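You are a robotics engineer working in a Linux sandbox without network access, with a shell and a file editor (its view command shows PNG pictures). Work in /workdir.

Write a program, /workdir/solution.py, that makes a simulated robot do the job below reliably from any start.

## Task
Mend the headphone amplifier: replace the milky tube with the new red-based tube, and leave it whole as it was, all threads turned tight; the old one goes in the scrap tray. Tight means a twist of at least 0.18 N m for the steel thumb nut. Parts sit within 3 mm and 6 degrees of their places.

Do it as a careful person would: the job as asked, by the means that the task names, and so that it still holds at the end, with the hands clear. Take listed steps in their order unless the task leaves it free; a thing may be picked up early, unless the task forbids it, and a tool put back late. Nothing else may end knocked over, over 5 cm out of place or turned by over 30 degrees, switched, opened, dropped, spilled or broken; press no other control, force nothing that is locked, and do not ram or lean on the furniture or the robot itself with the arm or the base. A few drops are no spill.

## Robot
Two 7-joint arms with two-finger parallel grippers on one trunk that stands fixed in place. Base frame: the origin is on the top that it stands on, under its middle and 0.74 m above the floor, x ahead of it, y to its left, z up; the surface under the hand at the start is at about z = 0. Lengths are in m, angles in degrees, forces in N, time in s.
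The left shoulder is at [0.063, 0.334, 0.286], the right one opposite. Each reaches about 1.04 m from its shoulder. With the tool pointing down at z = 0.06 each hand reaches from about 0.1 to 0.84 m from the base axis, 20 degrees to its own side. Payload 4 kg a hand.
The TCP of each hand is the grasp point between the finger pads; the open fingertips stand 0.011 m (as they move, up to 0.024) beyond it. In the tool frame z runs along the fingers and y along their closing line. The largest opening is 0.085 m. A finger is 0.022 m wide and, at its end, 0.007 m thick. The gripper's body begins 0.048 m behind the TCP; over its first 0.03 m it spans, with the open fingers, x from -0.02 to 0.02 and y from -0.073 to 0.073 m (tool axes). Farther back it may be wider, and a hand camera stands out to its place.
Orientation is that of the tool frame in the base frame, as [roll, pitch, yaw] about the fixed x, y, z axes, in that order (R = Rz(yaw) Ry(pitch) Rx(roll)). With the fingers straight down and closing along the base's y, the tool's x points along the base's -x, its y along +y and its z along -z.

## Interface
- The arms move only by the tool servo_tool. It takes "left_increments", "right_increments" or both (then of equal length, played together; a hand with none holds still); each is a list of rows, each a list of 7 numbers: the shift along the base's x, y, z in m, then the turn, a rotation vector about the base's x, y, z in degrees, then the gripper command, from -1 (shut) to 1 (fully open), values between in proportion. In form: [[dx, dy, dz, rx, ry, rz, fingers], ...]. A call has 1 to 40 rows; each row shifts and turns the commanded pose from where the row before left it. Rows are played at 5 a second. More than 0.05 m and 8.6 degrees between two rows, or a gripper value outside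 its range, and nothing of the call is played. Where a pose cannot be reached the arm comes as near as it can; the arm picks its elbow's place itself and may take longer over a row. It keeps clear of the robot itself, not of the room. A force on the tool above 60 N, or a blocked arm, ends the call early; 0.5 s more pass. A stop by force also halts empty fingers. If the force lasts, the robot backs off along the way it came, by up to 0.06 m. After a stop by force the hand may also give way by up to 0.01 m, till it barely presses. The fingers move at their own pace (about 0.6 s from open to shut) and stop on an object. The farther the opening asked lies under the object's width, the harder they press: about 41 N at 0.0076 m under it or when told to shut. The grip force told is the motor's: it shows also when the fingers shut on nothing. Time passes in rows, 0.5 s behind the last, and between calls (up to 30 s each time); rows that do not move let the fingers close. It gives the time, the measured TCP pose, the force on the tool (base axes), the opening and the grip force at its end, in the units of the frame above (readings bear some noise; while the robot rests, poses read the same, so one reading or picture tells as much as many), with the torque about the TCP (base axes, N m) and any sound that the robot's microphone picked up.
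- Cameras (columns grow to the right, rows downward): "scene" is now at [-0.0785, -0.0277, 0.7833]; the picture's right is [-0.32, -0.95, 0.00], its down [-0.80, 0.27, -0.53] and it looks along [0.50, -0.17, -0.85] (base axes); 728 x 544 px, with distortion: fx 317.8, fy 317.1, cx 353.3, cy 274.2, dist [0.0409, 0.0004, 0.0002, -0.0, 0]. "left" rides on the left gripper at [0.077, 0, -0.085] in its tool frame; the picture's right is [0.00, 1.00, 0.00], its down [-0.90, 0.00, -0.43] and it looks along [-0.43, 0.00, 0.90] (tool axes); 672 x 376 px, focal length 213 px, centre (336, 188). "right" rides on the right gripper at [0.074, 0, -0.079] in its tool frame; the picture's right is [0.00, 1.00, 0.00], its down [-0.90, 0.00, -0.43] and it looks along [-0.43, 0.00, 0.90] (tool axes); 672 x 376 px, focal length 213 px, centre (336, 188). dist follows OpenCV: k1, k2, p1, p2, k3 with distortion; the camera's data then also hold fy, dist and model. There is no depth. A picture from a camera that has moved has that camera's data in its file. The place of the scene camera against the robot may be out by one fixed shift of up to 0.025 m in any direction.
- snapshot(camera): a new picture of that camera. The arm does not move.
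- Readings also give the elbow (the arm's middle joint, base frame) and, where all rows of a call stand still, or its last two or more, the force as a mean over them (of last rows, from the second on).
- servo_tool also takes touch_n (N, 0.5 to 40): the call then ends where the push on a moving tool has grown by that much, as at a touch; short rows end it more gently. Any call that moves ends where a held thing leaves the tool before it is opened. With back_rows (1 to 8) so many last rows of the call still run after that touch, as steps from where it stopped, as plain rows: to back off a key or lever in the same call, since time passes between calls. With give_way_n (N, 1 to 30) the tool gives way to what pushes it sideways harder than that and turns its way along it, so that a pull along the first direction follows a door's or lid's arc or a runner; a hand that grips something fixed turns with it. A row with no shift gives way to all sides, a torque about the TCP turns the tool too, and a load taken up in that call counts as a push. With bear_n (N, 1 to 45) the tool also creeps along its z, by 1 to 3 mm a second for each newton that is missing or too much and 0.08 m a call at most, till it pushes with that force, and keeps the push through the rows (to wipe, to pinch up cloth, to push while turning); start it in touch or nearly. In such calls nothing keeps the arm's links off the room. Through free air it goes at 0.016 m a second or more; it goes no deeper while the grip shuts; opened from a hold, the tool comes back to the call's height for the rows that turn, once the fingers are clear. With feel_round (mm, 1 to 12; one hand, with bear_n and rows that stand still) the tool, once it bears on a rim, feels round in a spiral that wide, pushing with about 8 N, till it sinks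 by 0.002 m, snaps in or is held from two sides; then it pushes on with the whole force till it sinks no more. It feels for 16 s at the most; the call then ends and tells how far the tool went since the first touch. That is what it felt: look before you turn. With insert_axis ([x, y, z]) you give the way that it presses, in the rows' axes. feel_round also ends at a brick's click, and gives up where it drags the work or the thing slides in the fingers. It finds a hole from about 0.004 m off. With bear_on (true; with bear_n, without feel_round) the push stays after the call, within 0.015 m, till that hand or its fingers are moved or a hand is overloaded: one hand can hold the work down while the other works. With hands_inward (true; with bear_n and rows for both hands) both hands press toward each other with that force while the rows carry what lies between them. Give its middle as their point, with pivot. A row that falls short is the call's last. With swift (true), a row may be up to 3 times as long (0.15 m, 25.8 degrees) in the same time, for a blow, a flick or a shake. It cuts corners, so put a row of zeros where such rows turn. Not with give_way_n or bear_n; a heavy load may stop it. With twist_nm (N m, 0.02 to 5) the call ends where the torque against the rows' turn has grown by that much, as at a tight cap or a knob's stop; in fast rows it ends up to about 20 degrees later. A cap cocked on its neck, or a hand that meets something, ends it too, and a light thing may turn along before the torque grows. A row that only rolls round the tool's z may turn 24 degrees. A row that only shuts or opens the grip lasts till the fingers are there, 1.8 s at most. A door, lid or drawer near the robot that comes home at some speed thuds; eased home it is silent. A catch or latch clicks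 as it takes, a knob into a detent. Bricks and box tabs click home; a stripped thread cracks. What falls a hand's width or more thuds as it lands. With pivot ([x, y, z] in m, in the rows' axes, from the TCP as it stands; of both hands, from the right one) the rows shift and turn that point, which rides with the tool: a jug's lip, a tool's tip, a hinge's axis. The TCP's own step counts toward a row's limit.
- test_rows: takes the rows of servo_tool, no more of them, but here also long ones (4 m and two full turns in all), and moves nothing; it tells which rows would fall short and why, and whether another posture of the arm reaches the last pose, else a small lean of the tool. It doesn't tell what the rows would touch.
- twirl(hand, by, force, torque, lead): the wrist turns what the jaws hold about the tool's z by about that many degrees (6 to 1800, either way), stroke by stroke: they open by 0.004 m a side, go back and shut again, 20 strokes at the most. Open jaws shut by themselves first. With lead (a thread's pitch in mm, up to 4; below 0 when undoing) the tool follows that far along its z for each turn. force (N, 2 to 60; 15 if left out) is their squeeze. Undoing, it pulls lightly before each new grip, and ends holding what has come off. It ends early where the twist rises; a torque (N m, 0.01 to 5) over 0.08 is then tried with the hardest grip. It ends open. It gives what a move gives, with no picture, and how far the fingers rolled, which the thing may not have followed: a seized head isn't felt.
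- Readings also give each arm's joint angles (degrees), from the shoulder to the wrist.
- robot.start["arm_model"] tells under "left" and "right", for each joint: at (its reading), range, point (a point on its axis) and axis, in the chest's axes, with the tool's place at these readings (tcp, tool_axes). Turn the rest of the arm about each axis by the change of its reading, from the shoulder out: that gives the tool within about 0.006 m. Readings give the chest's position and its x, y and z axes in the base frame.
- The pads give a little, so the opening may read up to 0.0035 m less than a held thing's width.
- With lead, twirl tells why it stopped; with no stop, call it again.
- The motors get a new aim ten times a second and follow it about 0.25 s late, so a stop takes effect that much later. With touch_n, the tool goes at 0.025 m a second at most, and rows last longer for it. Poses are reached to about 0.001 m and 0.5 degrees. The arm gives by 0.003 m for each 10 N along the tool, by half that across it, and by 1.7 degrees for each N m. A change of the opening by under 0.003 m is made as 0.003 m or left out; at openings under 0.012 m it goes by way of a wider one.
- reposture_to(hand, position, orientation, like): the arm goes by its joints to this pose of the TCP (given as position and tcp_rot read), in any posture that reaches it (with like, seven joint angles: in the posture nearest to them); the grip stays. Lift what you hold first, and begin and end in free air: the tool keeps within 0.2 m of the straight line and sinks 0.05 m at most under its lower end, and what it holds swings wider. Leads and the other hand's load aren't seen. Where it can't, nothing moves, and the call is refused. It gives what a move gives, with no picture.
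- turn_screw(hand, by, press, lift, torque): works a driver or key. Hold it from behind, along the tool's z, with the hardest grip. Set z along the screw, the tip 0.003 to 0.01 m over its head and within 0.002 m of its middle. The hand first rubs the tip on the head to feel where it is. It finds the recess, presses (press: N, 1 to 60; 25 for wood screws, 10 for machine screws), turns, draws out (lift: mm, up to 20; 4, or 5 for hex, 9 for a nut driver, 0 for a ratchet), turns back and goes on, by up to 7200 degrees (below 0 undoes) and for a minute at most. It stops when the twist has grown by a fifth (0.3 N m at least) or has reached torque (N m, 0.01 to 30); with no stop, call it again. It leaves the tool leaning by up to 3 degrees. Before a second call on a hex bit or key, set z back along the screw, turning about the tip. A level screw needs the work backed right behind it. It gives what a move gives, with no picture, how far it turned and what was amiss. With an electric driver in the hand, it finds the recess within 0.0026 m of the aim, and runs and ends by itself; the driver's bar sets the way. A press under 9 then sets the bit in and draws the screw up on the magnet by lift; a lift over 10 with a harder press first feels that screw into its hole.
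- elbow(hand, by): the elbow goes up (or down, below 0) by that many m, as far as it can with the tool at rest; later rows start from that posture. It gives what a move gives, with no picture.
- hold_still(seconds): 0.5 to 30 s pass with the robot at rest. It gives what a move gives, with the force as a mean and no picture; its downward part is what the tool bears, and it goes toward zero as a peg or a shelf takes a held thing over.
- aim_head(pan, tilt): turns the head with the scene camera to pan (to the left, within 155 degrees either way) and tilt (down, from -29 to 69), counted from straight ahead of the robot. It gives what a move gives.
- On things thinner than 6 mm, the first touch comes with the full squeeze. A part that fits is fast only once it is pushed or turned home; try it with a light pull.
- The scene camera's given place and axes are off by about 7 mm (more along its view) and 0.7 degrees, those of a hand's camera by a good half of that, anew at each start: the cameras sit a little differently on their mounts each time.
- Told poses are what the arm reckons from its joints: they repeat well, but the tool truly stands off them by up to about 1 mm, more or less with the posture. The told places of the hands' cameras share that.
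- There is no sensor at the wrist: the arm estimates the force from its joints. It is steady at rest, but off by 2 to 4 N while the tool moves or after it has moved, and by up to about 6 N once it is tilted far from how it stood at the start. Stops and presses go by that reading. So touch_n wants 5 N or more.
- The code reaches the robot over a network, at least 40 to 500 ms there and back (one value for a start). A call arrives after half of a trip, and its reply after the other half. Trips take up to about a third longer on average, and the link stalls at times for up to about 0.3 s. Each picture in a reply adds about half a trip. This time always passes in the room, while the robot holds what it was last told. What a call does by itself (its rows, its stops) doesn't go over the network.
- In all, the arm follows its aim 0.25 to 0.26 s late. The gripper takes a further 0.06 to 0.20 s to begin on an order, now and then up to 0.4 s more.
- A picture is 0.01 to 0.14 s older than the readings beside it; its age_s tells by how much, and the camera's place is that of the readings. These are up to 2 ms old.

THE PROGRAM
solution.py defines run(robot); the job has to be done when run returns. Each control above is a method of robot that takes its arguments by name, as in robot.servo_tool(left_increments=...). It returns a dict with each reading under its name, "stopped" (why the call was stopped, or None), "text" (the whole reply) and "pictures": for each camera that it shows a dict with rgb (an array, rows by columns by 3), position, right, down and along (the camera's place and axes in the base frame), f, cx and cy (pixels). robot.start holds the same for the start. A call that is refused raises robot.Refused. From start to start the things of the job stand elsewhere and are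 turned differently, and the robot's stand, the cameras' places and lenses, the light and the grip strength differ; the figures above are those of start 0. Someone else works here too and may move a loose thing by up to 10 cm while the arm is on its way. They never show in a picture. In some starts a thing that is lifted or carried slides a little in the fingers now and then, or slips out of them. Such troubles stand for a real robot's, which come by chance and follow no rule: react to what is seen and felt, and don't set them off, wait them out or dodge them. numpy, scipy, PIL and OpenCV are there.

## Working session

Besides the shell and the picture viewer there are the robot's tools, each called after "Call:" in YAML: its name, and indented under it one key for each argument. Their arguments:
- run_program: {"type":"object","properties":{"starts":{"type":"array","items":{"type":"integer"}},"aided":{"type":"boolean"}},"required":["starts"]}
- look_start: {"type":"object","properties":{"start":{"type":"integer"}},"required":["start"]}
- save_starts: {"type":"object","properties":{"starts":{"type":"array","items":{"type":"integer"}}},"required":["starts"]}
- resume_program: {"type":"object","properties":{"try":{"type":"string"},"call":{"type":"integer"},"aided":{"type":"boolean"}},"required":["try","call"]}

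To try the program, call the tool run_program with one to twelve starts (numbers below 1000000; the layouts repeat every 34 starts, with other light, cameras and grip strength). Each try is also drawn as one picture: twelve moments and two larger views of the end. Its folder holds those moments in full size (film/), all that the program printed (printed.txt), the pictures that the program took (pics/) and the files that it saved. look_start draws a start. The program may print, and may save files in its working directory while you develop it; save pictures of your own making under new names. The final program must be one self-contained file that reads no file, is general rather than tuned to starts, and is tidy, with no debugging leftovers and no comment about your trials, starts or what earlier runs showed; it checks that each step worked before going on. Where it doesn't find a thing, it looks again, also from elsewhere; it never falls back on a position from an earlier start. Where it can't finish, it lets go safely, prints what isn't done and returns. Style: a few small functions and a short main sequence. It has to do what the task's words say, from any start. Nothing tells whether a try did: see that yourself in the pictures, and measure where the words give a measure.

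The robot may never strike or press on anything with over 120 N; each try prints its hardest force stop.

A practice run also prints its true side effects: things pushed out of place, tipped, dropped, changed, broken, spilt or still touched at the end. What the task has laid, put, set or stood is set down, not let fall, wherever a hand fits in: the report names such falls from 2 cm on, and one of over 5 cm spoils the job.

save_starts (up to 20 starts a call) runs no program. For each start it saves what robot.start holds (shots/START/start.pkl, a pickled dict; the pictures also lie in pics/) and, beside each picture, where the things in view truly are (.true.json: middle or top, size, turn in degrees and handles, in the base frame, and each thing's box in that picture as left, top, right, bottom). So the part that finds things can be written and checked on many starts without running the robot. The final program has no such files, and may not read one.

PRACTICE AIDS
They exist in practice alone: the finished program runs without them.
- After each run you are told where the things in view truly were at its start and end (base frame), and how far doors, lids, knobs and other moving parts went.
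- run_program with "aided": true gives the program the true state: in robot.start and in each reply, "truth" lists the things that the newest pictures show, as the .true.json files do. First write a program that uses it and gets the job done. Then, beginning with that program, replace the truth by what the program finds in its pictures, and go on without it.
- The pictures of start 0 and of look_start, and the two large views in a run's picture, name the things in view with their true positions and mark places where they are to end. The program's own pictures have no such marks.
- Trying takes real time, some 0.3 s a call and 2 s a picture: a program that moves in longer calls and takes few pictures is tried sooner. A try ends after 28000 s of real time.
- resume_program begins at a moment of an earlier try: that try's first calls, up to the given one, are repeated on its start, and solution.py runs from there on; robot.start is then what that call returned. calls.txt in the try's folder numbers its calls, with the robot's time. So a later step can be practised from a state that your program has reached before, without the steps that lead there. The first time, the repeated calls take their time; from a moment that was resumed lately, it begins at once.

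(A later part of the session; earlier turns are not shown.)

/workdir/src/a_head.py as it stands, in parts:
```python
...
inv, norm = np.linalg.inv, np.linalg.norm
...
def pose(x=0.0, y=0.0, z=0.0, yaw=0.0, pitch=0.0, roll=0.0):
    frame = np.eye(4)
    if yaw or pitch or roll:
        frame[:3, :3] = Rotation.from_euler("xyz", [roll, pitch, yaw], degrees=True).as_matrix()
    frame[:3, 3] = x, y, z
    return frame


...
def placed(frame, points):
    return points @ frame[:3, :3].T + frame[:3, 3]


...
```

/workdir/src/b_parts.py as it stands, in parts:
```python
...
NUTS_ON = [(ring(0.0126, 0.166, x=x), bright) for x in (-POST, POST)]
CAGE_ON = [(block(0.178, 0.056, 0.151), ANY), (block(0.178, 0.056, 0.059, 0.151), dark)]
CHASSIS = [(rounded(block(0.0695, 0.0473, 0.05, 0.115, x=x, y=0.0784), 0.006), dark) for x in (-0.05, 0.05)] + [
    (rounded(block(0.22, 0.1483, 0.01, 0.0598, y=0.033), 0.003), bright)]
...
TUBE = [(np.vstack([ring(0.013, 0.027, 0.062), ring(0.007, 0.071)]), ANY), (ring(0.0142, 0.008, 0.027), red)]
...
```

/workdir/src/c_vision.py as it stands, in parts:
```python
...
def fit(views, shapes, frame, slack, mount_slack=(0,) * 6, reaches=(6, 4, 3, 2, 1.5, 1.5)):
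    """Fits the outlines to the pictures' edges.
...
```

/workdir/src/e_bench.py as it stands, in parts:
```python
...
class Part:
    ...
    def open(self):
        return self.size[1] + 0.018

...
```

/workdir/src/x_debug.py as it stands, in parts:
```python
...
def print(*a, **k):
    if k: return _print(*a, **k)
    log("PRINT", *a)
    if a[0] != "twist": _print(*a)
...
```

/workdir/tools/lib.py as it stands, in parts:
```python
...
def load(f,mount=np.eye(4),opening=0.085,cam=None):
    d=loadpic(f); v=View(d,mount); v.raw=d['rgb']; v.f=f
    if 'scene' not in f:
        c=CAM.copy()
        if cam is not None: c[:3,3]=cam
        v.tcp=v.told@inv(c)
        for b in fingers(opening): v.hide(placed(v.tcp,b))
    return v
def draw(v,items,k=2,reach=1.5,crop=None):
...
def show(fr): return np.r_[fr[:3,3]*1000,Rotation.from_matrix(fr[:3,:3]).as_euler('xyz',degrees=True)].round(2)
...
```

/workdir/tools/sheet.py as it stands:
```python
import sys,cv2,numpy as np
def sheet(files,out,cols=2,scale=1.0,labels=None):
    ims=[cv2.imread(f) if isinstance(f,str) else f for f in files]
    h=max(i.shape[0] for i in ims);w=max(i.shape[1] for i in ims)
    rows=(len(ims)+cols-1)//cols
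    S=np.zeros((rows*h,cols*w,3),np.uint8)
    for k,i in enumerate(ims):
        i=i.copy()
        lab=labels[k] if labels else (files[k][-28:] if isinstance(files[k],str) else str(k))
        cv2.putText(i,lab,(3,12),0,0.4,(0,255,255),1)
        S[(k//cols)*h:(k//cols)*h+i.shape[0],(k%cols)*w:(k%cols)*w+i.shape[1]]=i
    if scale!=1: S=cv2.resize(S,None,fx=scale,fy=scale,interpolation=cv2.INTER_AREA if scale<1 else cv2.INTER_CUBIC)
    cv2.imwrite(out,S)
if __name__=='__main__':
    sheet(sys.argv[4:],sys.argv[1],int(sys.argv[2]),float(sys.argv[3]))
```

```bash
cd /workdir; cat runs/024_start0/log.txt | cut -c1-220
```

```text
[15 42] survey [ 365.6 -129.4    0.     0.     0.   134.8] [  3.   -1.1 -16.4  -0.6   0.    0.6] 0.81
[15 42]      lying 0.75 [ 196.  -130.3   15.7  180.    87.7  -50.8] head -96 err [ 1.4 -1.8  0.2] yaw 107.0 tilt 92/92
[15 42] FIND new tube
[18 47]      standing new tube sup 0.33 [ 190.3 -127.6    0.     0.     0.  -134.8] err [ 7.2 27.5 21.5] yaw 23.0 tilt 92/0 cpu 0.1
[18 47]      lying 0.77 [ 196.1 -132.2   15.7  180.    87.7  -56.8] head -102 err [-1.   0.2  0.2] yaw 101.0 tilt 92/92
[18 47] STAND_UP new tube
[18 47]   plan right new tube None cpu 5.0
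[19 47]   plan right new tube (array([-194.7,  104.9,   24. ,  -98.7,   90. ,    0. ]), array([-14.,   0.,  46., 180., -90.,   0.])) cpu 0.3
[23 61]      standing new tube sup 0.30 [ 157.4  -87.9    0.     0.     0.  -134.8] err [  2.2 -23.8  21.5] yaw 23.0 tilt 92/0 cpu 0.1
[23 61]      lying 0.71 [ 194.3 -129.9   15.7  180.    87.7  -56.8] head -102 err [-1.4 -2.7  0.2] yaw 101.0 tilt 92/92
[23 61]   approach new tube False q [  71.8   33.    23.3  102.3  -18.9   46.4 -141. ] F [ 0.1 -0.7  0.7]
[24 61]   plan right new tube (array([-194.7,  104.9,   24. ,  -98.7,   90. ,    0. ]), array([-14.,   0.,  46.,   0.,  90.,   0.])) cpu 0.5
[29 71]      standing new tube sup 0.29 [ 194.6 -127.5    0.     0.     0.  -134.8] err [ 4.1 30.5 21.5] yaw 23.0 tilt 92/0 cpu 0.1
[29 71]      lying 0.75 [ 196.1 -132.8   15.7  180.    87.7  -56.8] head -102 err [-0.6  0.6  0.2] yaw 101.0 tilt 92/92
[33 75]      standing new tube sup 0.31 [ 194.9 -132.7    0.     0.     0.  -134.8] err [ 7.6 34.4 21.5] yaw 23.0 tilt 92/0 cpu 0.1
[33 75]      lying 0.79 [ 196.7 -133.1   15.7  180.    87.7  -56.8] head -102 err [-0.8  1.2  0.2] yaw 101.0 tilt 92/92
[38 82]   approach new tube True q [ 49.   42.6 -11.1 104.7  13.   32.    9.9] F [ 0.3 -1.7  1.5]
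[39 83]   close new tube True 0.0256 32.3
[43 94]    ! servo_tool ["stopped in row 13 (right hand): the force on the tool changed by as much as was asked; the commanded pose now lies on the row's line, as far along as the tool got"] [0.4001, -0.3791, 0.0383] [-0
[43 94]   let go new tube [-194.2  105.3   24.9 -106.9   89.7   -8.1] F [-0.2 -0.6  1. ] w 0.0256
[45 97] FIND new tube
[49 101]      standing new tube sup 0.29 [-202.8  114.3   10.     0.     0.  -134.8] err [21.3 17.1 21.5] yaw 50.0 tilt 92/0 cpu 0.1
[49 101]      lying 0.73 [-193.4  107.5   25.7  180.    87.7  -80.8] head -126 err [-1.4 -0.1  0.2] yaw 104.0 tilt 92/92
[50 101]   plan right new tube (array([-200.,  140.,   10.,    0.,    0.,   -0.]), array([ -16.7,   -2.9,   56.6, -180. ,   58. , -170. ])) cpu 0.7
[54 108]      standing new tube sup 0.27 [-194.5  125.3   10.     0.     0.  -134.8] err [ 7.6 15.3 21.5] yaw 50.0 tilt 92/0 cpu 0.1
[54 108]      lying 0.81 [-195.9  108.9   25.7  180.    87.7  -86.8] head -132 err [-3.5 -0.5  0.2] yaw 98.0 tilt 92/92
[54 108]   approach new tube False q [-57.4  22.9 -18.7 139.  -68.2  30.5 160.6] F [-0.1  0.   0.2]
[55 108]   plan right new tube (array([-200.,  140.,   10.,    0.,    0.,   -0.]), array([-16.7,   2.9,  56.6, 180. ,  58. , 170. ])) cpu 0.7
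[60 114]      standing new tube sup 0.22 [-198.   122.6   10.     0.     0.  -134.8] err [12.1 14.7 21.5] yaw 50.0 tilt 92/0 cpu 0.1
[60 114]      lying 0.79 [-194.5  108.6   25.7 -180.    87.7  -83.8] head -129 err [-2.8 -0.6  0.2] yaw 101.0 tilt 92/92
[65 118]      standing new tube sup 0.22 [-198.   124.9   10.     0.     0.  -134.8] err [10.4 13.  21.5] yaw 50.0 tilt 92/0 cpu 0.1
[65 118]      lying 0.76 [-194.5  108.6   25.7 -180.    87.7  -83.8] head -129 err [-2.8 -0.6  0.2] yaw 101.0 tilt 92/92
[70 125]   approach new tube True q [-53.1  43.4 -15.9 126.5 -49.5  31.6 136.1] F [-0.4 -0.3  0.8]
[71 127]   close new tube True 0.026 38.9
[75 138]    ! servo_tool ["stopped in row 12 (right hand): the force on the tool changed by as much as was asked; the commanded pose now lies on the row's line, as far along as the tool got"] [0.4162, -0.3852, 0.0695] [-
[75 138]   let go new tube [-200.3  140.2   13.    -0.2   -0.1   -0. ] F [-0.4 -0.4  3.4] w 0.026
[77 140] FIND new tube
[81 145]      standing new tube sup 0.38 [-200.2  139.9   10.    -0.2   -0.1   -0. ] err [ 1.3 -0.2 -0.5] yaw -171.2 tilt 0/0 cpu 0.1
[84 149]      standing new tube sup 0.47 [-197.6  139.6   10.    -0.2   -0.1   -0. ] err [-0.4  1.9 -0.5] yaw -171.2 tilt 0/0 cpu 0.2
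[84 149] TAKE_OFF left thumb nut
[85 149]   plan right left thumb nut (array([-150.,   90.,   10.,    0.,    0.,   -0.]), array([   0.,    0.,   26., -180.,    0.,  150.])) cpu 0.2
[88 156]      standing amplifier sup 0.65 [1.8 0.  0.  0.  0.  0.1] err [-1.3  1.2 -0.5] yaw -0.1 tilt 0/0 cpu 0.0
[93 161]      standing amplifier sup 0.58 [2.1 0.1 0.  0.  0.  0.1] err [-1.6  1.4 -0.5] yaw -0.1 tilt 0/0 cpu 0.0
[102 171]   approach left thumb nut True q [ 26.   19.2   4.6 109.6  -2.4  51.1 -95. ] F [-0.6 -0.9 -0.4]
[103 172]   close left thumb nut True 0.026 39.9
[184 298]    free? False 0.1835 [  6.   -3.4 -10.2]
[193 311]    free? False 0.1833 [ 1.9 -1.8 -9.8]
[202 325]    free? True 0.1889 [ 0.7 -0.6  0.2]
[207 334]    ! servo_tool ["stopped in row 13 (right hand): the force on the tool changed by as much as was asked; the commanded pose now lies on the row's line, as far along as the tool got"] [0.4074, -0.2991, 0.0365] [
[207 334]   let go left thumb nut [-149.9   89.8   10.5   -0.1    0.     0. ] F [-0.6 -1.4  0.3] w 0.0252
[209 336] TAKE_OFF right thumb nut
[210 336]   plan right right thumb nut (array([-250.,  180.,   10.,    0.,    0.,   -0.]), array([  0.,   0.,  26., 180.,   0.,   0.])) cpu 0.3
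[214 342]      standing amplifier sup 0.67 [1.6 0.2 0.  0.  0.  0.2] err [-0.3  1.  -0.5] yaw -0.0 tilt 0/0 cpu 0.0
[217 344]      standing amplifier sup 0.66 [1.4 0.2 0.  0.  0.  0.2] err [-0.1  0.8 -0.5] yaw -0.0 tilt 0/0 cpu 0.0
[226 354]   approach right thumb nut True q [ -5.9  54.1 -93.3 112.3  55.1  79.7  30.9] F [-0.4 -1.5  0.5]
[227 356]   close right thumb nut True 0.026 39.8
[316 493]    free? False 0.1827 [-1.9  0.9 -9.9]
[322 506]    free? True 0.1873 [-0.3 -1.8 -0.4]
[327 518]    ! servo_tool ["stopped in row 12 (right hand): the force on the tool changed by as much as was asked; the commanded pose now lies on the row's line, as far along as the tool got"] [0.4135, -0.434, 0.036] [0.
[327 518]   let go right thumb nut [-249.9  180.3   10.    -0.3   -0.2   -0.3] F [ 0.4 -1.3  1.4] w 0.0256
[329 520] TAKE_OFF cage
[330 520]   plan right cage (array([170.,  50.,  10.,   0.,   0.,  90.]), array([  0.,   0.,  86., 180.,   0., 180.])) cpu 0.1
[334 529]      standing amplifier sup 0.77 [ 1.2 -0.1  0.   0.   0.   0.4] err [ 0.3 -0.2 -0.5] yaw 0.2 tilt 0/0 cpu 0.0
[339 533]      standing amplifier sup 0.71 [ 1.2 -0.5  0.   0.   0.   0.4] err [ 0.6  0.1 -0.5] yaw 0.2 tilt 0/0 cpu 0.0
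[343 539]   approach cage True q [  -2.5   29.3  -49.4  114.    28.7   49.9 -107.2] F [ 0.5 -0.8  0.3]
[344 540]   close cage True 0.056 40.5
[349 553]    ! servo_tool ["stopped in row 13 (right hand): the force on the tool changed by as much as was asked; the commanded pose now lies on the row's line, as far along as the tool got"] [0.2108, -0.0443, 0.0962] [
[349 553]   let go cage [170.1  49.8  10.2  -0.1   0.1  90.1] F [0.5 0.  0.2] w 0.056
[351 556] TAKE_OFF retainer bar
[351 556]   plan right retainer bar None cpu 1.7
[351 556] PRINT Not done: there is no way to move the retainer bar
```

```bash
cd /workdir && ls runs/024_start0/pics | grep png | tr '\n' ' '; sed -n '104,125p' runs/024_start0/calls.txt | cut -c1-150; python3 tools/sheet.py view/a.png 2 1.3 runs/024_start0/pics/{081,084,088,093,214,339}_right.png 2>&1 | tail -1
```

```text
000_left.png 000_right.png 000_scene.png 005_left.png 006_right.png 008_scene.png 012_right.png 015_right.png 018_right.png 020_right.png 024_right.png 031_right.png 039_right.png 044_right.png 064_right.png 070_right.png 077_right.png 082_right.png 102_right.png 106_right.png 110_right.png 116_right.png 250_right.png 254_right.png 379_right.png 384_right.png 104 173.6 s servo_tool
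105 174.4 s servo_tool
106 175.3 s servo_tool
107 176.2 s servo_tool
108 177.1 s servo_tool
109 178.0 s servo_tool
110 179.8 s servo_tool
111 182.8 s servo_tool
112 184.3 s servo_tool
113 187.1 s servo_tool
114 188.0 s servo_tool
115 188.9 s servo_tool
116 189.8 s servo_tool
117 190.7 s servo_tool
118 192.0 s servo_tool
119 194.8 s servo_tool
120 196.5 s servo_tool
121 199.2 s servo_tool
122 200.2 s servo_tool
123 201.0 s servo_tool
124 202.3 s servo_tool
125 205.4 s servo_tool
AttributeError: 'NoneType' object has no attribute 'shape'
```

```bash
cd /workdir && cat runs/024_start0/pics/110_right.json | head -c 600; echo; cat > /tmp/t4.py <<'E'
exec(open('/workdir/tools/lib.py').read())
P='/workdir/runs/024_start0/pics/'
mount=pose(0.003,-0.0011,-0.0164,0.6,0,-0.6); board=pose(0.3656,-0.1294,0,134.8)
ims=[]
for n in (102,106):
    v=load(P+f'{n}_right.png',mount,0.044,(0.074,0,-0.079)); f=board@pose(-0.199,0.140,0.01)
    f2,_,s=fit([v],TUBE,f,(0.004,0.004,0,0,0,0)); print(s,show(inv(board)@f2))
    ims.append(draw(v,[(TUBE,f2)],k=5,crop=(placed(f,np.array([0,0,0.04])),60))); ims.append(draw(v,[],k=5,crop=(placed(f,np.array([0,0,0.04])),60)))
sheet(ims,'/workdir/view/b.png',4,0.7); ims=[]
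for n in (110,116):
    v=load(P+f'{n}_right.png',mount,0.044,(0.074,0,-0.079))
    f2,_,s=fit([v],NUTS_ON+CAGE_ON+CHASSIS,board,(0.004,0.004,0,0,0,3)); print(s,show(inv(board)@f2))
    ims.append(draw(v,[(NUTS_ON+CAGE_ON+CHASSIS,board)],k=2))
sheet(ims,'/workdir/view/a.png',1)
E
python3 /tmp/t4.py
```

```text
{"position": [0.4357, -0.2516, 0.3472], "right": [-0.9661, -0.2585, -0.0003], "down": [-0.2335, 0.8719, 0.4304], "along": [-0.111, 0.4159, -0.9027], "f": 213.2, "cx": 336.0, "cy": 188.0, "age_s": 0.101}
0.3769354030880926 [-200.31  139.97   10.      0.      0.      0.  ]
0.4649643516893853 [-197.92  139.63   10.      0.      0.      0.  ]
0.8065822362533048 [ 0.11 -0.24  0.    0.    0.   -0.09]
0.7694751253425086 [ 0.   -0.12  0.    0.    0.   -0.04]
```

View /workdir/view/a.png

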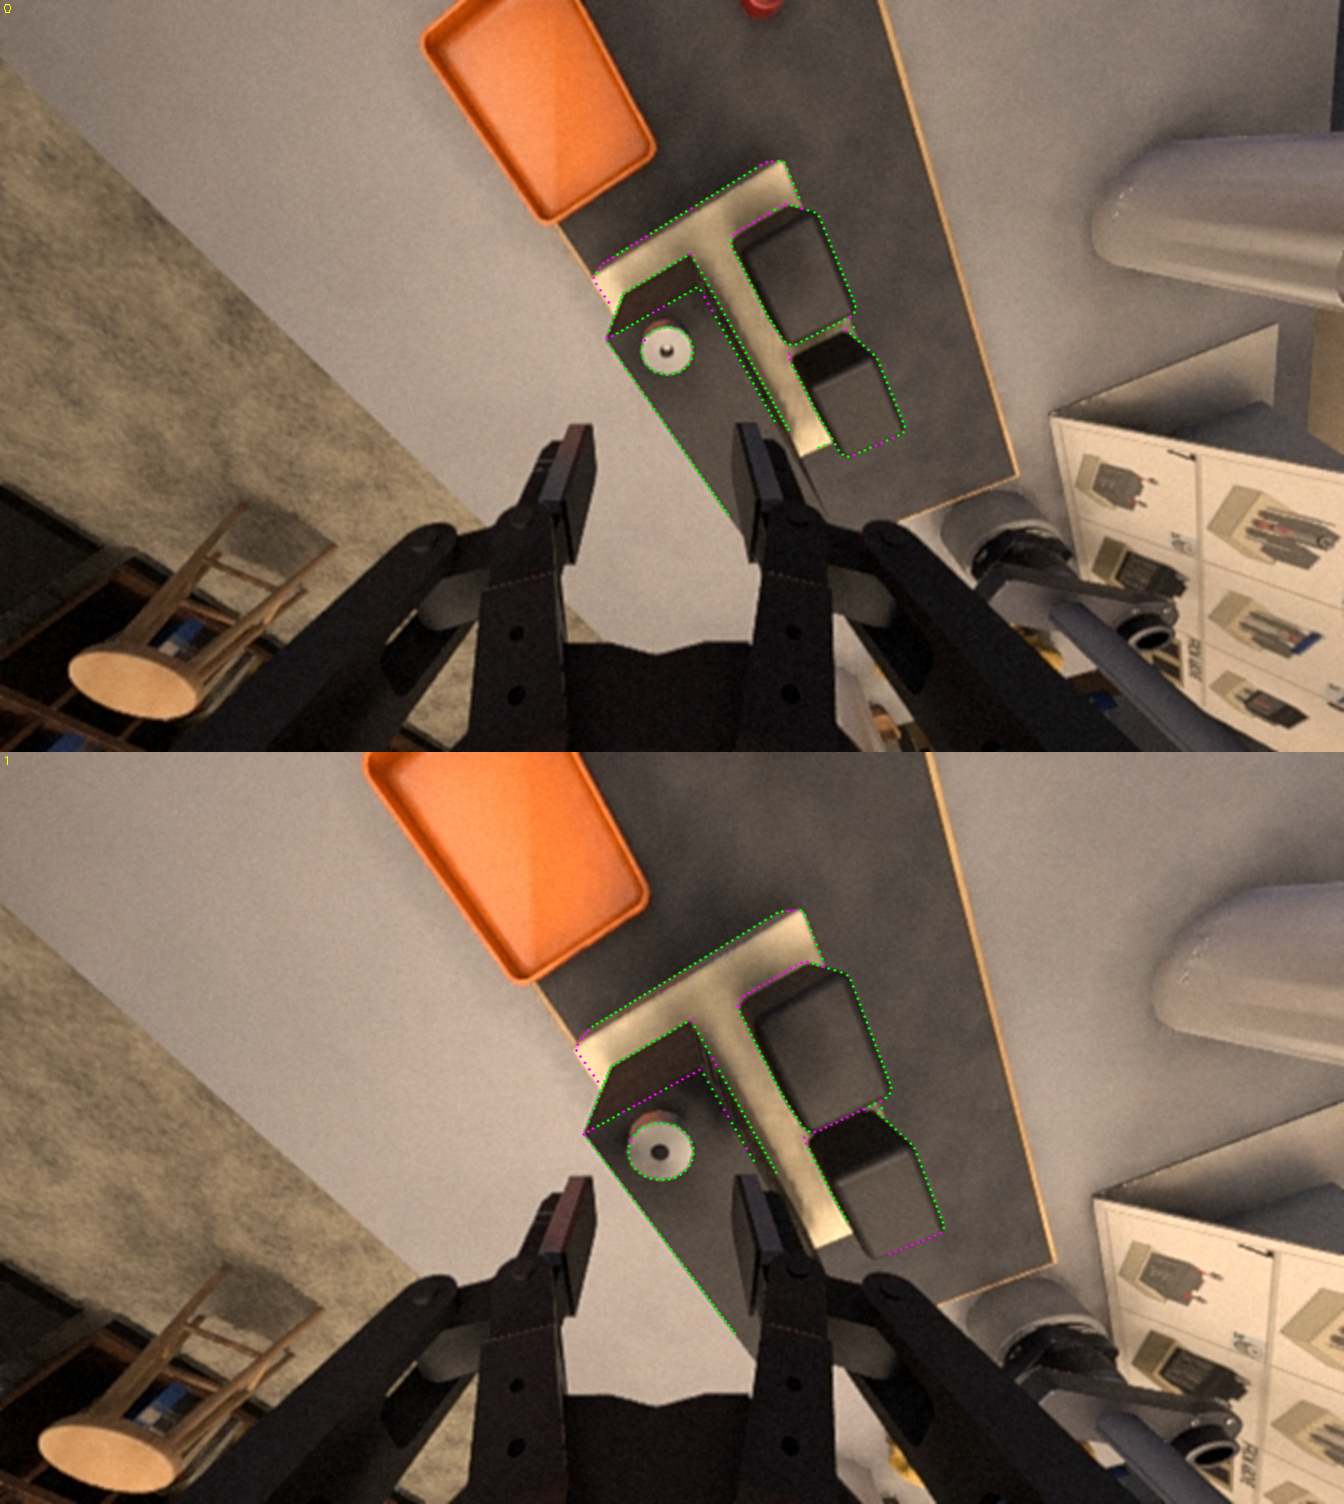

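View /workdir/view/b.png

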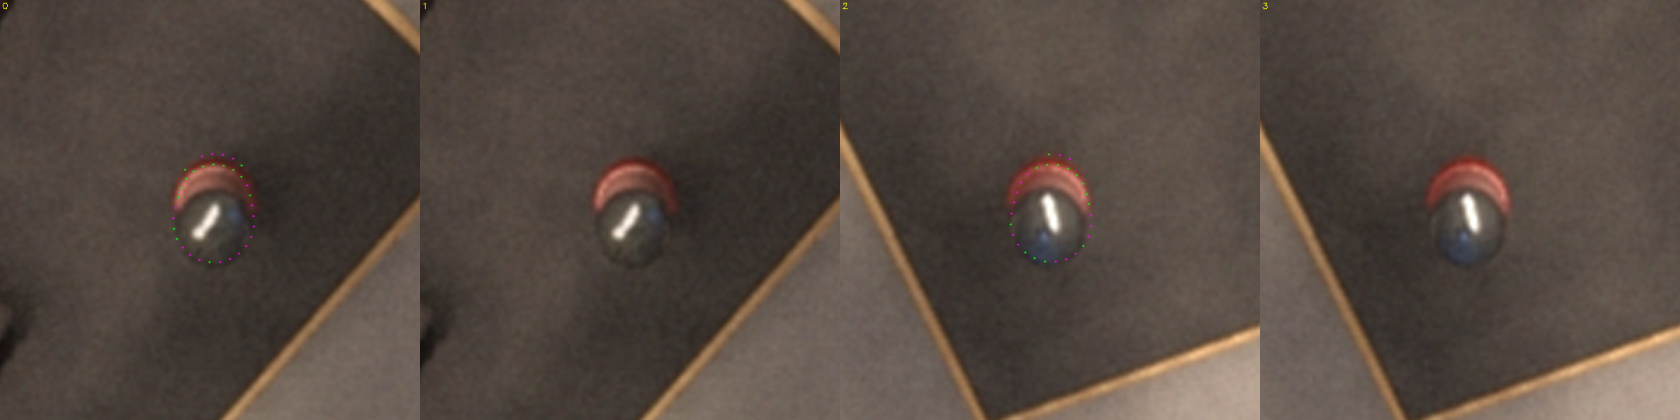

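```bash
cd /workdir && wc -l src/*.py && cat src/a_head.py src/b_parts.py src/c_vision.py
```

```text
   64 src/a_head.py
   76 src/b_parts.py
  165 src/c_vision.py
  121 src/d_arm.py
  166 src/e_bench.py
  146 src/f_finding.py
  260 src/g_handling.py
   24 src/h_main.py
   33 src/x_collect.py
   75 src/x_debug.py
 1130 total
"""Mend the headphone amplifier: swap its milky tube for the new red-based one.

Poses are 4 x 4 matrices, lengths are metres and angles are degrees. The amplifier's
frame lies on the table under the middle socket, x along the cage, y to the rear.
"""
from dataclasses import dataclass
from itertools import chain, islice, product

import cv2
import numpy as np
from scipy.spatial.transform import Rotation

inv, norm = np.linalg.inv, np.linalg.norm


class Trouble(Exception):
    """A step did not work."""


# ---------------------------------------------------------------- poses

def pose(x=0.0, y=0.0, z=0.0, yaw=0.0, pitch=0.0, roll=0.0):
    frame = np.eye(4)
    if yaw or pitch or roll:
        frame[:3, :3] = Rotation.from_euler("xyz", [roll, pitch, yaw], degrees=True).as_matrix()
    frame[:3, 3] = x, y, z
    return frame


def moved(frame, shift=(0, 0, 0), turn=(0, 0, 0)):
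    """The frame shifted along, and turned about, the base's axes."""
    frame = frame.copy()
    frame[:3, :3] = cv2.Rodrigues(np.radians(turn))[0] @ frame[:3, :3]
    frame[:3, 3] += shift
    return frame


def raised(frame, by):
    return moved(frame, (0, 0, by))


def step_between(a, b):
    """The shift and the turn that take frame a to frame b."""
    return b[:3, 3] - a[:3, 3], Rotation.from_matrix(b[:3, :3] @ a[:3, :3].T).as_rotvec(degrees=True)


def placed(frame, points):
    return points @ frame[:3, :3].T + frame[:3, 3]


def wrapped(angle):
    return (angle + 180) % 360 - 180


def heading(vector):
    return np.degrees(np.arctan2(vector[1], vector[0]))


def downward(x=0.0, y=0.0, z=0.0, yaw=0.0, pitch=0.0, roll=0.0):
    """A tool pose with the fingers down and the camera on the side of yaw.

    Pitch leans the hand toward its camera, roll along the fingers' closing line.
    """
    return pose(x, y, z, yaw, pitch, roll) @ np.diag([1.0, -1, -1, 1])


# ---------------------------------------------------------------- what things look like

def ring(radius, *heights, x=0.0, y=0.0):
    angles = np.radians(np.arange(0, 360, 10))
    return np.array([[x + radius * np.cos(a), y + radius * np.sin(a), z] for z in heights for a in angles])


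def block(length, width, *heights, x=0.0, y=0.0):
    return np.array([[x + i * length / 2, y + j * width / 2, z] for z in heights for i in (-1, 1) for j in (-1, 1)])


def rounded(corners, radius):
    ball = np.vstack([ring(np.cos(a), np.sin(a))[::3] for a in np.radians(np.arange(-90, 91, 30))])
    inner = corners - radius * np.sign(corners - corners.mean(0))
    return (inner[:, None] + radius * ball).reshape(-1, 3)


def bright(rgb):
    return rgb.mean(-1)


def dark(rgb):
    return -rgb.mean(-1)


def red(rgb):
    return 0.25 * np.maximum(rgb[..., 0] - 2 * rgb[..., 1] + rgb[..., 1:].min(-1), 0)


def blue(rgb):
    return 0.5 * np.maximum(rgb[..., 2] - rgb[..., 0], 0)


def orange(rgb):
    return 0.25 * (rgb[..., 0] - rgb[..., 2])


ANY = None
POST, BOARD_TOP = 0.072, 0.010

NUTS_ON = [(ring(0.0126, 0.166, x=x), bright) for x in (-POST, POST)]
CAGE_ON = [(block(0.178, 0.056, 0.151), ANY), (block(0.178, 0.056, 0.059, 0.151), dark)]
CHASSIS = [(rounded(block(0.0695, 0.0473, 0.05, 0.115, x=x, y=0.0784), 0.006), dark) for x in (-0.05, 0.05)] + [
    (rounded(block(0.22, 0.1483, 0.01, 0.0598, y=0.033), 0.003), bright)]
MAT = [(block(0.5705, 0.26, BOARD_TOP, y=0.077), dark)]
TRAY = [(rounded(block(0.13, 0.10, 0.0, 0.025), 0.005), orange)]
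NUT = [(ring(0.0032, 0.015), dark), (ring(0.0126, 0.015), bright)]
CAGE = [(block(0.178, 0.056, 0.092), ANY), (block(0.178, 0.056, 0, 0.092), ANY)]
BAR = [(block(0.162, 0.018, 0, 0.008), blue)]
SHIELD = [(ring(0.0085, 0.076), ANY), (ring(0.019, 0.076), ANY), (ring(0.019, 0, 0.076), ANY)]
TUBE = [(np.vstack([ring(0.013, 0.027, 0.062), ring(0.007, 0.071)]), ANY), (ring(0.0142, 0.008, 0.027), red)]


def fingertip(opening):
    return 0.0245 - 1.85 * opening**2


def fingers(opening):
    """The corners of both fingers, and of the palm, in the tool frame."""
    tip, pad = fingertip(opening), opening / 2
    finger = np.vstack([block(0.023, 0.009, tip, tip - 0.04, y=pad + 0.0045),
                        block(0.026, 0.02, tip - 0.05, y=pad + 0.02),
                        block(0.04, 0.055, -0.075, y=0.045)])
    return [finger, finger * [1, -1, 1], block(0.04, 0.06, -0.06, -0.075)]


def hand_balls(opening):
    """Balls (x, y, z, radius) that cover the hand and the wrist, in the tool frame."""
    tip, pad = fingertip(opening), opening / 2
    half = [(*corner, 0) for corner in block(0.022, 0.007, tip, tip - 0.015, y=pad + 0.0035)] + [
        (0, pad + 0.01, tip - 0.033, 0.015), (0, pad + 0.018, tip - 0.051, 0.018), (0, 0.05, -0.075, 0.025),
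        (0.08, 0, -0.09, 0.03), (-0.045, 0, -0.085, 0.02), (0.055, 0.045, -0.16, 0.035),
        (0, 0, -0.11, 0.045), (0, 0, -0.17, 0.06), (0, 0, -0.24, 0.06), (0, 0, -0.31, 0.06)]
    return np.vstack([half, np.multiply(half, [1, -1, 1, 1])])


# ---------------------------------------------------------------- seeing

class View:
    """A picture, its camera, and a mask of the pixels in which something else is in the way."""

    def __init__(self, picture, mount=np.eye(4)):
        self.told = pose(*picture["position"])
        self.told[:3, :3] = Rotation.from_matrix(np.transpose([picture[k] for k in ("right", "down", "along")])).as_matrix()
        self.mount = mount
        self.focal = np.array([picture["f"], picture.get("fy", picture["f"])])
        self.centre = np.array([picture["cx"], picture["cy"]])
        self.bend = picture.get("dist", (0, 0))[:2]
        self.rgb = cv2.GaussianBlur(np.float32(picture["rgb"]), (0, 0), 0.7)
        self.hidden = np.ones(self.rgb.shape[:2], np.uint8)
        self.hidden[3:-3, 3:-3] = 0

    def pixels(self, points, nudge=np.eye(4)):
        seen = placed(inv(self.told @ self.mount @ nudge), points)
        flat = seen[..., :2] / np.maximum(seen[..., 2:], 0.01)
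        square = (flat**2).sum(-1, keepdims=True)
        return np.float32(flat * (1 + self.bend[0] * square + self.bend[1] * square**2) * self.focal + self.centre)

    def plan(self, centre, height, cells, cell):
        """The plane at this height as seen from above, and where it is in plain view."""
        grid = np.mgrid[-cells:cells + 1, -cells:cells + 1].T * cell + centre[:2]
        pixels = self.pixels(np.dstack([grid, np.full(grid.shape[:2], height)]))
        return sampled(self.rgb, pixels), sampled(self.hidden, pixels) == 0

    def hide(self, points, mask=None):
        hull = cv2.convexHull(self.pixels(points).clip(-1e4, 1e4).round().astype(np.int32))
        cv2.fillConvexPoly(self.hidden if mask is None else mask, hull, 1)
        cv2.polylines(self.hidden if mask is None else mask, [hull], True, 1, 4)


def sampled(image, pixels):
    return cv2.remap(image, np.float32(pixels), None, cv2.INTER_LINEAR, borderMode=cv2.BORDER_REPLICATE)


def outline(corners, flat, spacing):
    """Points spaced along the outline of a convex body whose corners appear at flat, and its outward normals there."""
    first = cv2.convexHull(np.float32(flat), returnPoints=False)[:, 0]
    second = np.roll(first, -1)
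    sides = flat[second] - flat[first]
    ends = np.r_[0, norm(sides, axis=1).cumsum()]
    count = int(np.clip(ends[-1] / spacing, 12, 200))
    side, share = divmod(np.interp((np.arange(count) + 0.5) * ends[-1] / count, ends, np.arange(len(ends))), 1)
    side, share = side.astype(int), share[:, None]
    normals = sides[side, ::-1] * [1, -1]
    return corners[first[side]] * (1 - share) + corners[second[side]] * share, normals / norm(normals, axis=1)[:, None]


def edges(view, shapes, frame, reach):
    """Looks, up to reach pixels away, for the edges of the shapes, of which each hides those after it.

    Returns for each visible outline point its place in the frame, its normal, the pixel of the
    nearest strong edge and how clear that edge is, from 0 to 1.
    """
    mask, steps, found = view.hidden.copy(), np.arange(-reach - 1, reach + 1.1, 0.5), []
    for corners, tone in shapes:
        points, normals = outline(corners, view.pixels(placed(frame, corners)), 3)
        pixels = view.pixels(placed(frame, points))
        visible = sampled(mask, pixels[None])[0] == 0
        view.hide(placed(frame, corners), mask)
        line = pixels[:, None] + steps[:, None] * normals[:, None]
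        before, after = (sampled(view.rgb, line + sign * normals[:, None, ::-1] * [1, -1]) for sign in (-1, 1))
        if tone:
            before, after = tone(before), tone(after)
        rise, drift = -np.gradient(before + after, axis=1), (after - before) / 2
        if not tone:
            rise, drift = norm(rise, axis=2) / 1.7, norm(drift, axis=2) / 1.7
        rows, peak = np.arange(len(points)), 1 + (rise * np.exp(-(steps / (reach + 1))**2))[:, 1:-1].argmax(1)
        low, top, high = (rise[rows, peak + k] for k in (-1, 0, 1))
        offset = steps[peak] + np.clip((high - low) / np.maximum(4 * (2 * top - low - high), 1e-6), -0.5, 0.5)
        clear = np.maximum(top, 0)**2 / (top**2 + 4 * drift[rows, peak]**2 + 4)
        found.append(np.c_[points, normals, pixels + offset[:, None] * normals, clear][visible])
    return np.hsplit(np.vstack(found), [3, 5, 7])


def nudge(values):
    return pose(*values[:3], *values[:2:-1])


def fit(views, shapes, frame, slack, mount_slack=(0,) * 6, reaches=(6, 4, 3, 2, 1.5, 1.5)):
    """Fits the outlines to the pictures' edges.

    The slack tells how far the frame may be off along and about its x, y and z. Returns the
    frame, the correction of the camera's mount and the share of the outlines that was seen.
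    """
    scale, state = np.r_[slack, mount_slack], np.zeros(12)

    def errors(state):
        now, mount = frame @ nudge((state * scale)[:6]), nudge((state * scale)[6:])
        return np.concatenate([((view.pixels(placed(now, points), mount) - pixels) * normals).sum(1)
                               for view, (points, normals, pixels, _) in zip(views, found)])

    mounts = [view.mount for view in views]
    for reach in reaches:
        for view, mount in zip(views, mounts):
            view.mount = mount @ nudge((state * scale)[6:])
        found = [edges(view, shapes, frame @ nudge((state * scale)[:6]), reach) for view in views]
        for view, mount in zip(views, mounts):
            view.mount = mount
        clear = np.vstack([item[3] for item in found])[:, 0]
        error = errors(state)
        slopes = np.transpose([(errors(state + 0.01 * unit) - error) / 0.01 if size else 0 * error for unit, size in zip(np.eye(12), scale)])
        for _ in range(4):
            weight = clear / (1 + (3 * error / reach)**2)**2
            step = -np.linalg.solve(slopes.T * weight @ slopes + np.eye(12), slopes.T * weight @ error + state)
            state, error = state + step, error + slopes @ step
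    support = (clear / (1 + error**4)).sum() / (len(clear) + 5)
    return frame @ nudge((state * scale)[:6]), nudge((state * scale)[6:]), support


def search(view, shapes, frame, radius, turns=(0,), cell=0.0015, count=4):
    """The likeliest frames within radius of the given one, turned about the vertical by one of turns."""
    bodies = [placed(frame, corners) - [*frame[:2, 3], 0] for corners, _ in shapes]
    inner, border = int(radius / cell), int(max(norm(body[:, :2], axis=1).max() for body in bodies) / cell) + 2
    size, scores = 2 * inner + 1, np.zeros((len(turns), 2 * inner + 1, 2 * inner + 1), np.float32)
    for body, (_, tone) in zip(bodies, shapes):
        points, normals = outline(body, body[:, :2] / (1 - body[:, 2:]), 4 * cell)
        plan, visible = view.plan(frame[:3, 3], points[:, 2].mean(), inner + border, cell)
        plan = cv2.GaussianBlur((tone or bright)(plan), (0, 0), 1)
        fall = -np.gradient(plan, axis=1) - 1j * np.gradient(plan, axis=0)
        power = 1 if tone else 2
        fall = np.complex64((fall / np.hypot(abs(fall), 2 / power**2))**power * visible)
        for score, turn in zip(scores, np.exp(1j * np.radians(turns))):
            for place, normal in zip(points[:, :2] @ [1, 1j] * turn / cell, normals @ [1, 1j] * turn):
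                column, row = border + round(place.real), border + round(place.imag)
                score += (fall[row:row + size, column:column + size] * np.complex64(normal.conjugate()**power)).real
    frames = []
    for _ in range(count):
        turn, row, column = np.unravel_index(scores.argmax(), scores.shape)
        frames.append(moved(frame, ((column - inner) * cell, (row - inner) * cell, 0), (0, 0, turns[turn])))
        scores[max(turn - 3, 0):turn + 4, max(row - 6, 0):row + 7, max(column - 6, 0):column + 7] = -np.inf
    return frames


def redness(rgb):
    return np.clip(red(rgb) / (bright(rgb) + 10) / 0.2 - 0.2, 0, 1)


def red_patches(view, centre, radius, height):
    """The middles of the red patches that are as large as the base of a lying tube."""
    cells, cell = int(radius / 0.001), 0.001
    plan, visible = view.plan(centre, height, cells, cell)
    mask = cv2.morphologyEx(np.uint8((redness(plan) > 0.55) & visible), cv2.MORPH_CLOSE, np.ones((5, 5)))
    for contour in cv2.findContours(mask, cv2.RETR_EXTERNAL, cv2.CHAIN_APPROX_NONE)[0]:
        sides, area = cv2.minAreaRect(contour)[1], cv2.moments(contour)
        if 13 < min(sides) < 36 and 21 < max(sides) < 52 and area["m00"] > 0.6 * sides[0] * sides[1]:
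            yield np.r_[centre[:2] + (np.array([area["m10"], area["m01"]]) / area["m00"] - cells) * cell, height]


def lying_match(view, patch, yaw):
    """How well a tube that points to yaw explains a red patch, and where the middle of its base then is."""
    eye, frame = (view.told @ view.mount)[:3, 3], pose(*patch, yaw, 90)
    side = ring(0.0145, *np.linspace(-0.0095, 0.0095, 9))
    facing = np.maximum((side * [1, 1, 0]) @ frame[:3, :3].T @ (eye - patch), 0)
    rays = placed(frame, side) - eye
    frame[:3, 3] += patch - eye - np.average(rays * (patch[2] - eye[2]) / rays[:, 2:], 0, facing)
    base = np.average(redness(sampled(view.rgb, view.pixels(placed(frame, side))[None]))[0], 0, facing)
    glass = view.pixels(placed(frame, np.mgrid[0:1, -0.012:0.0121:0.002, 0.02:0.051:0.002][:, 0].T))
    steps = abs(np.diff(np.log(bright(sampled(view.rgb, glass)) + 10), axis=1)) * (sampled(view.hidden, glass) == 0)[:, 1:]
    return base, np.minimum(steps, 0.1).mean()*10, frame[:3, 3]
```

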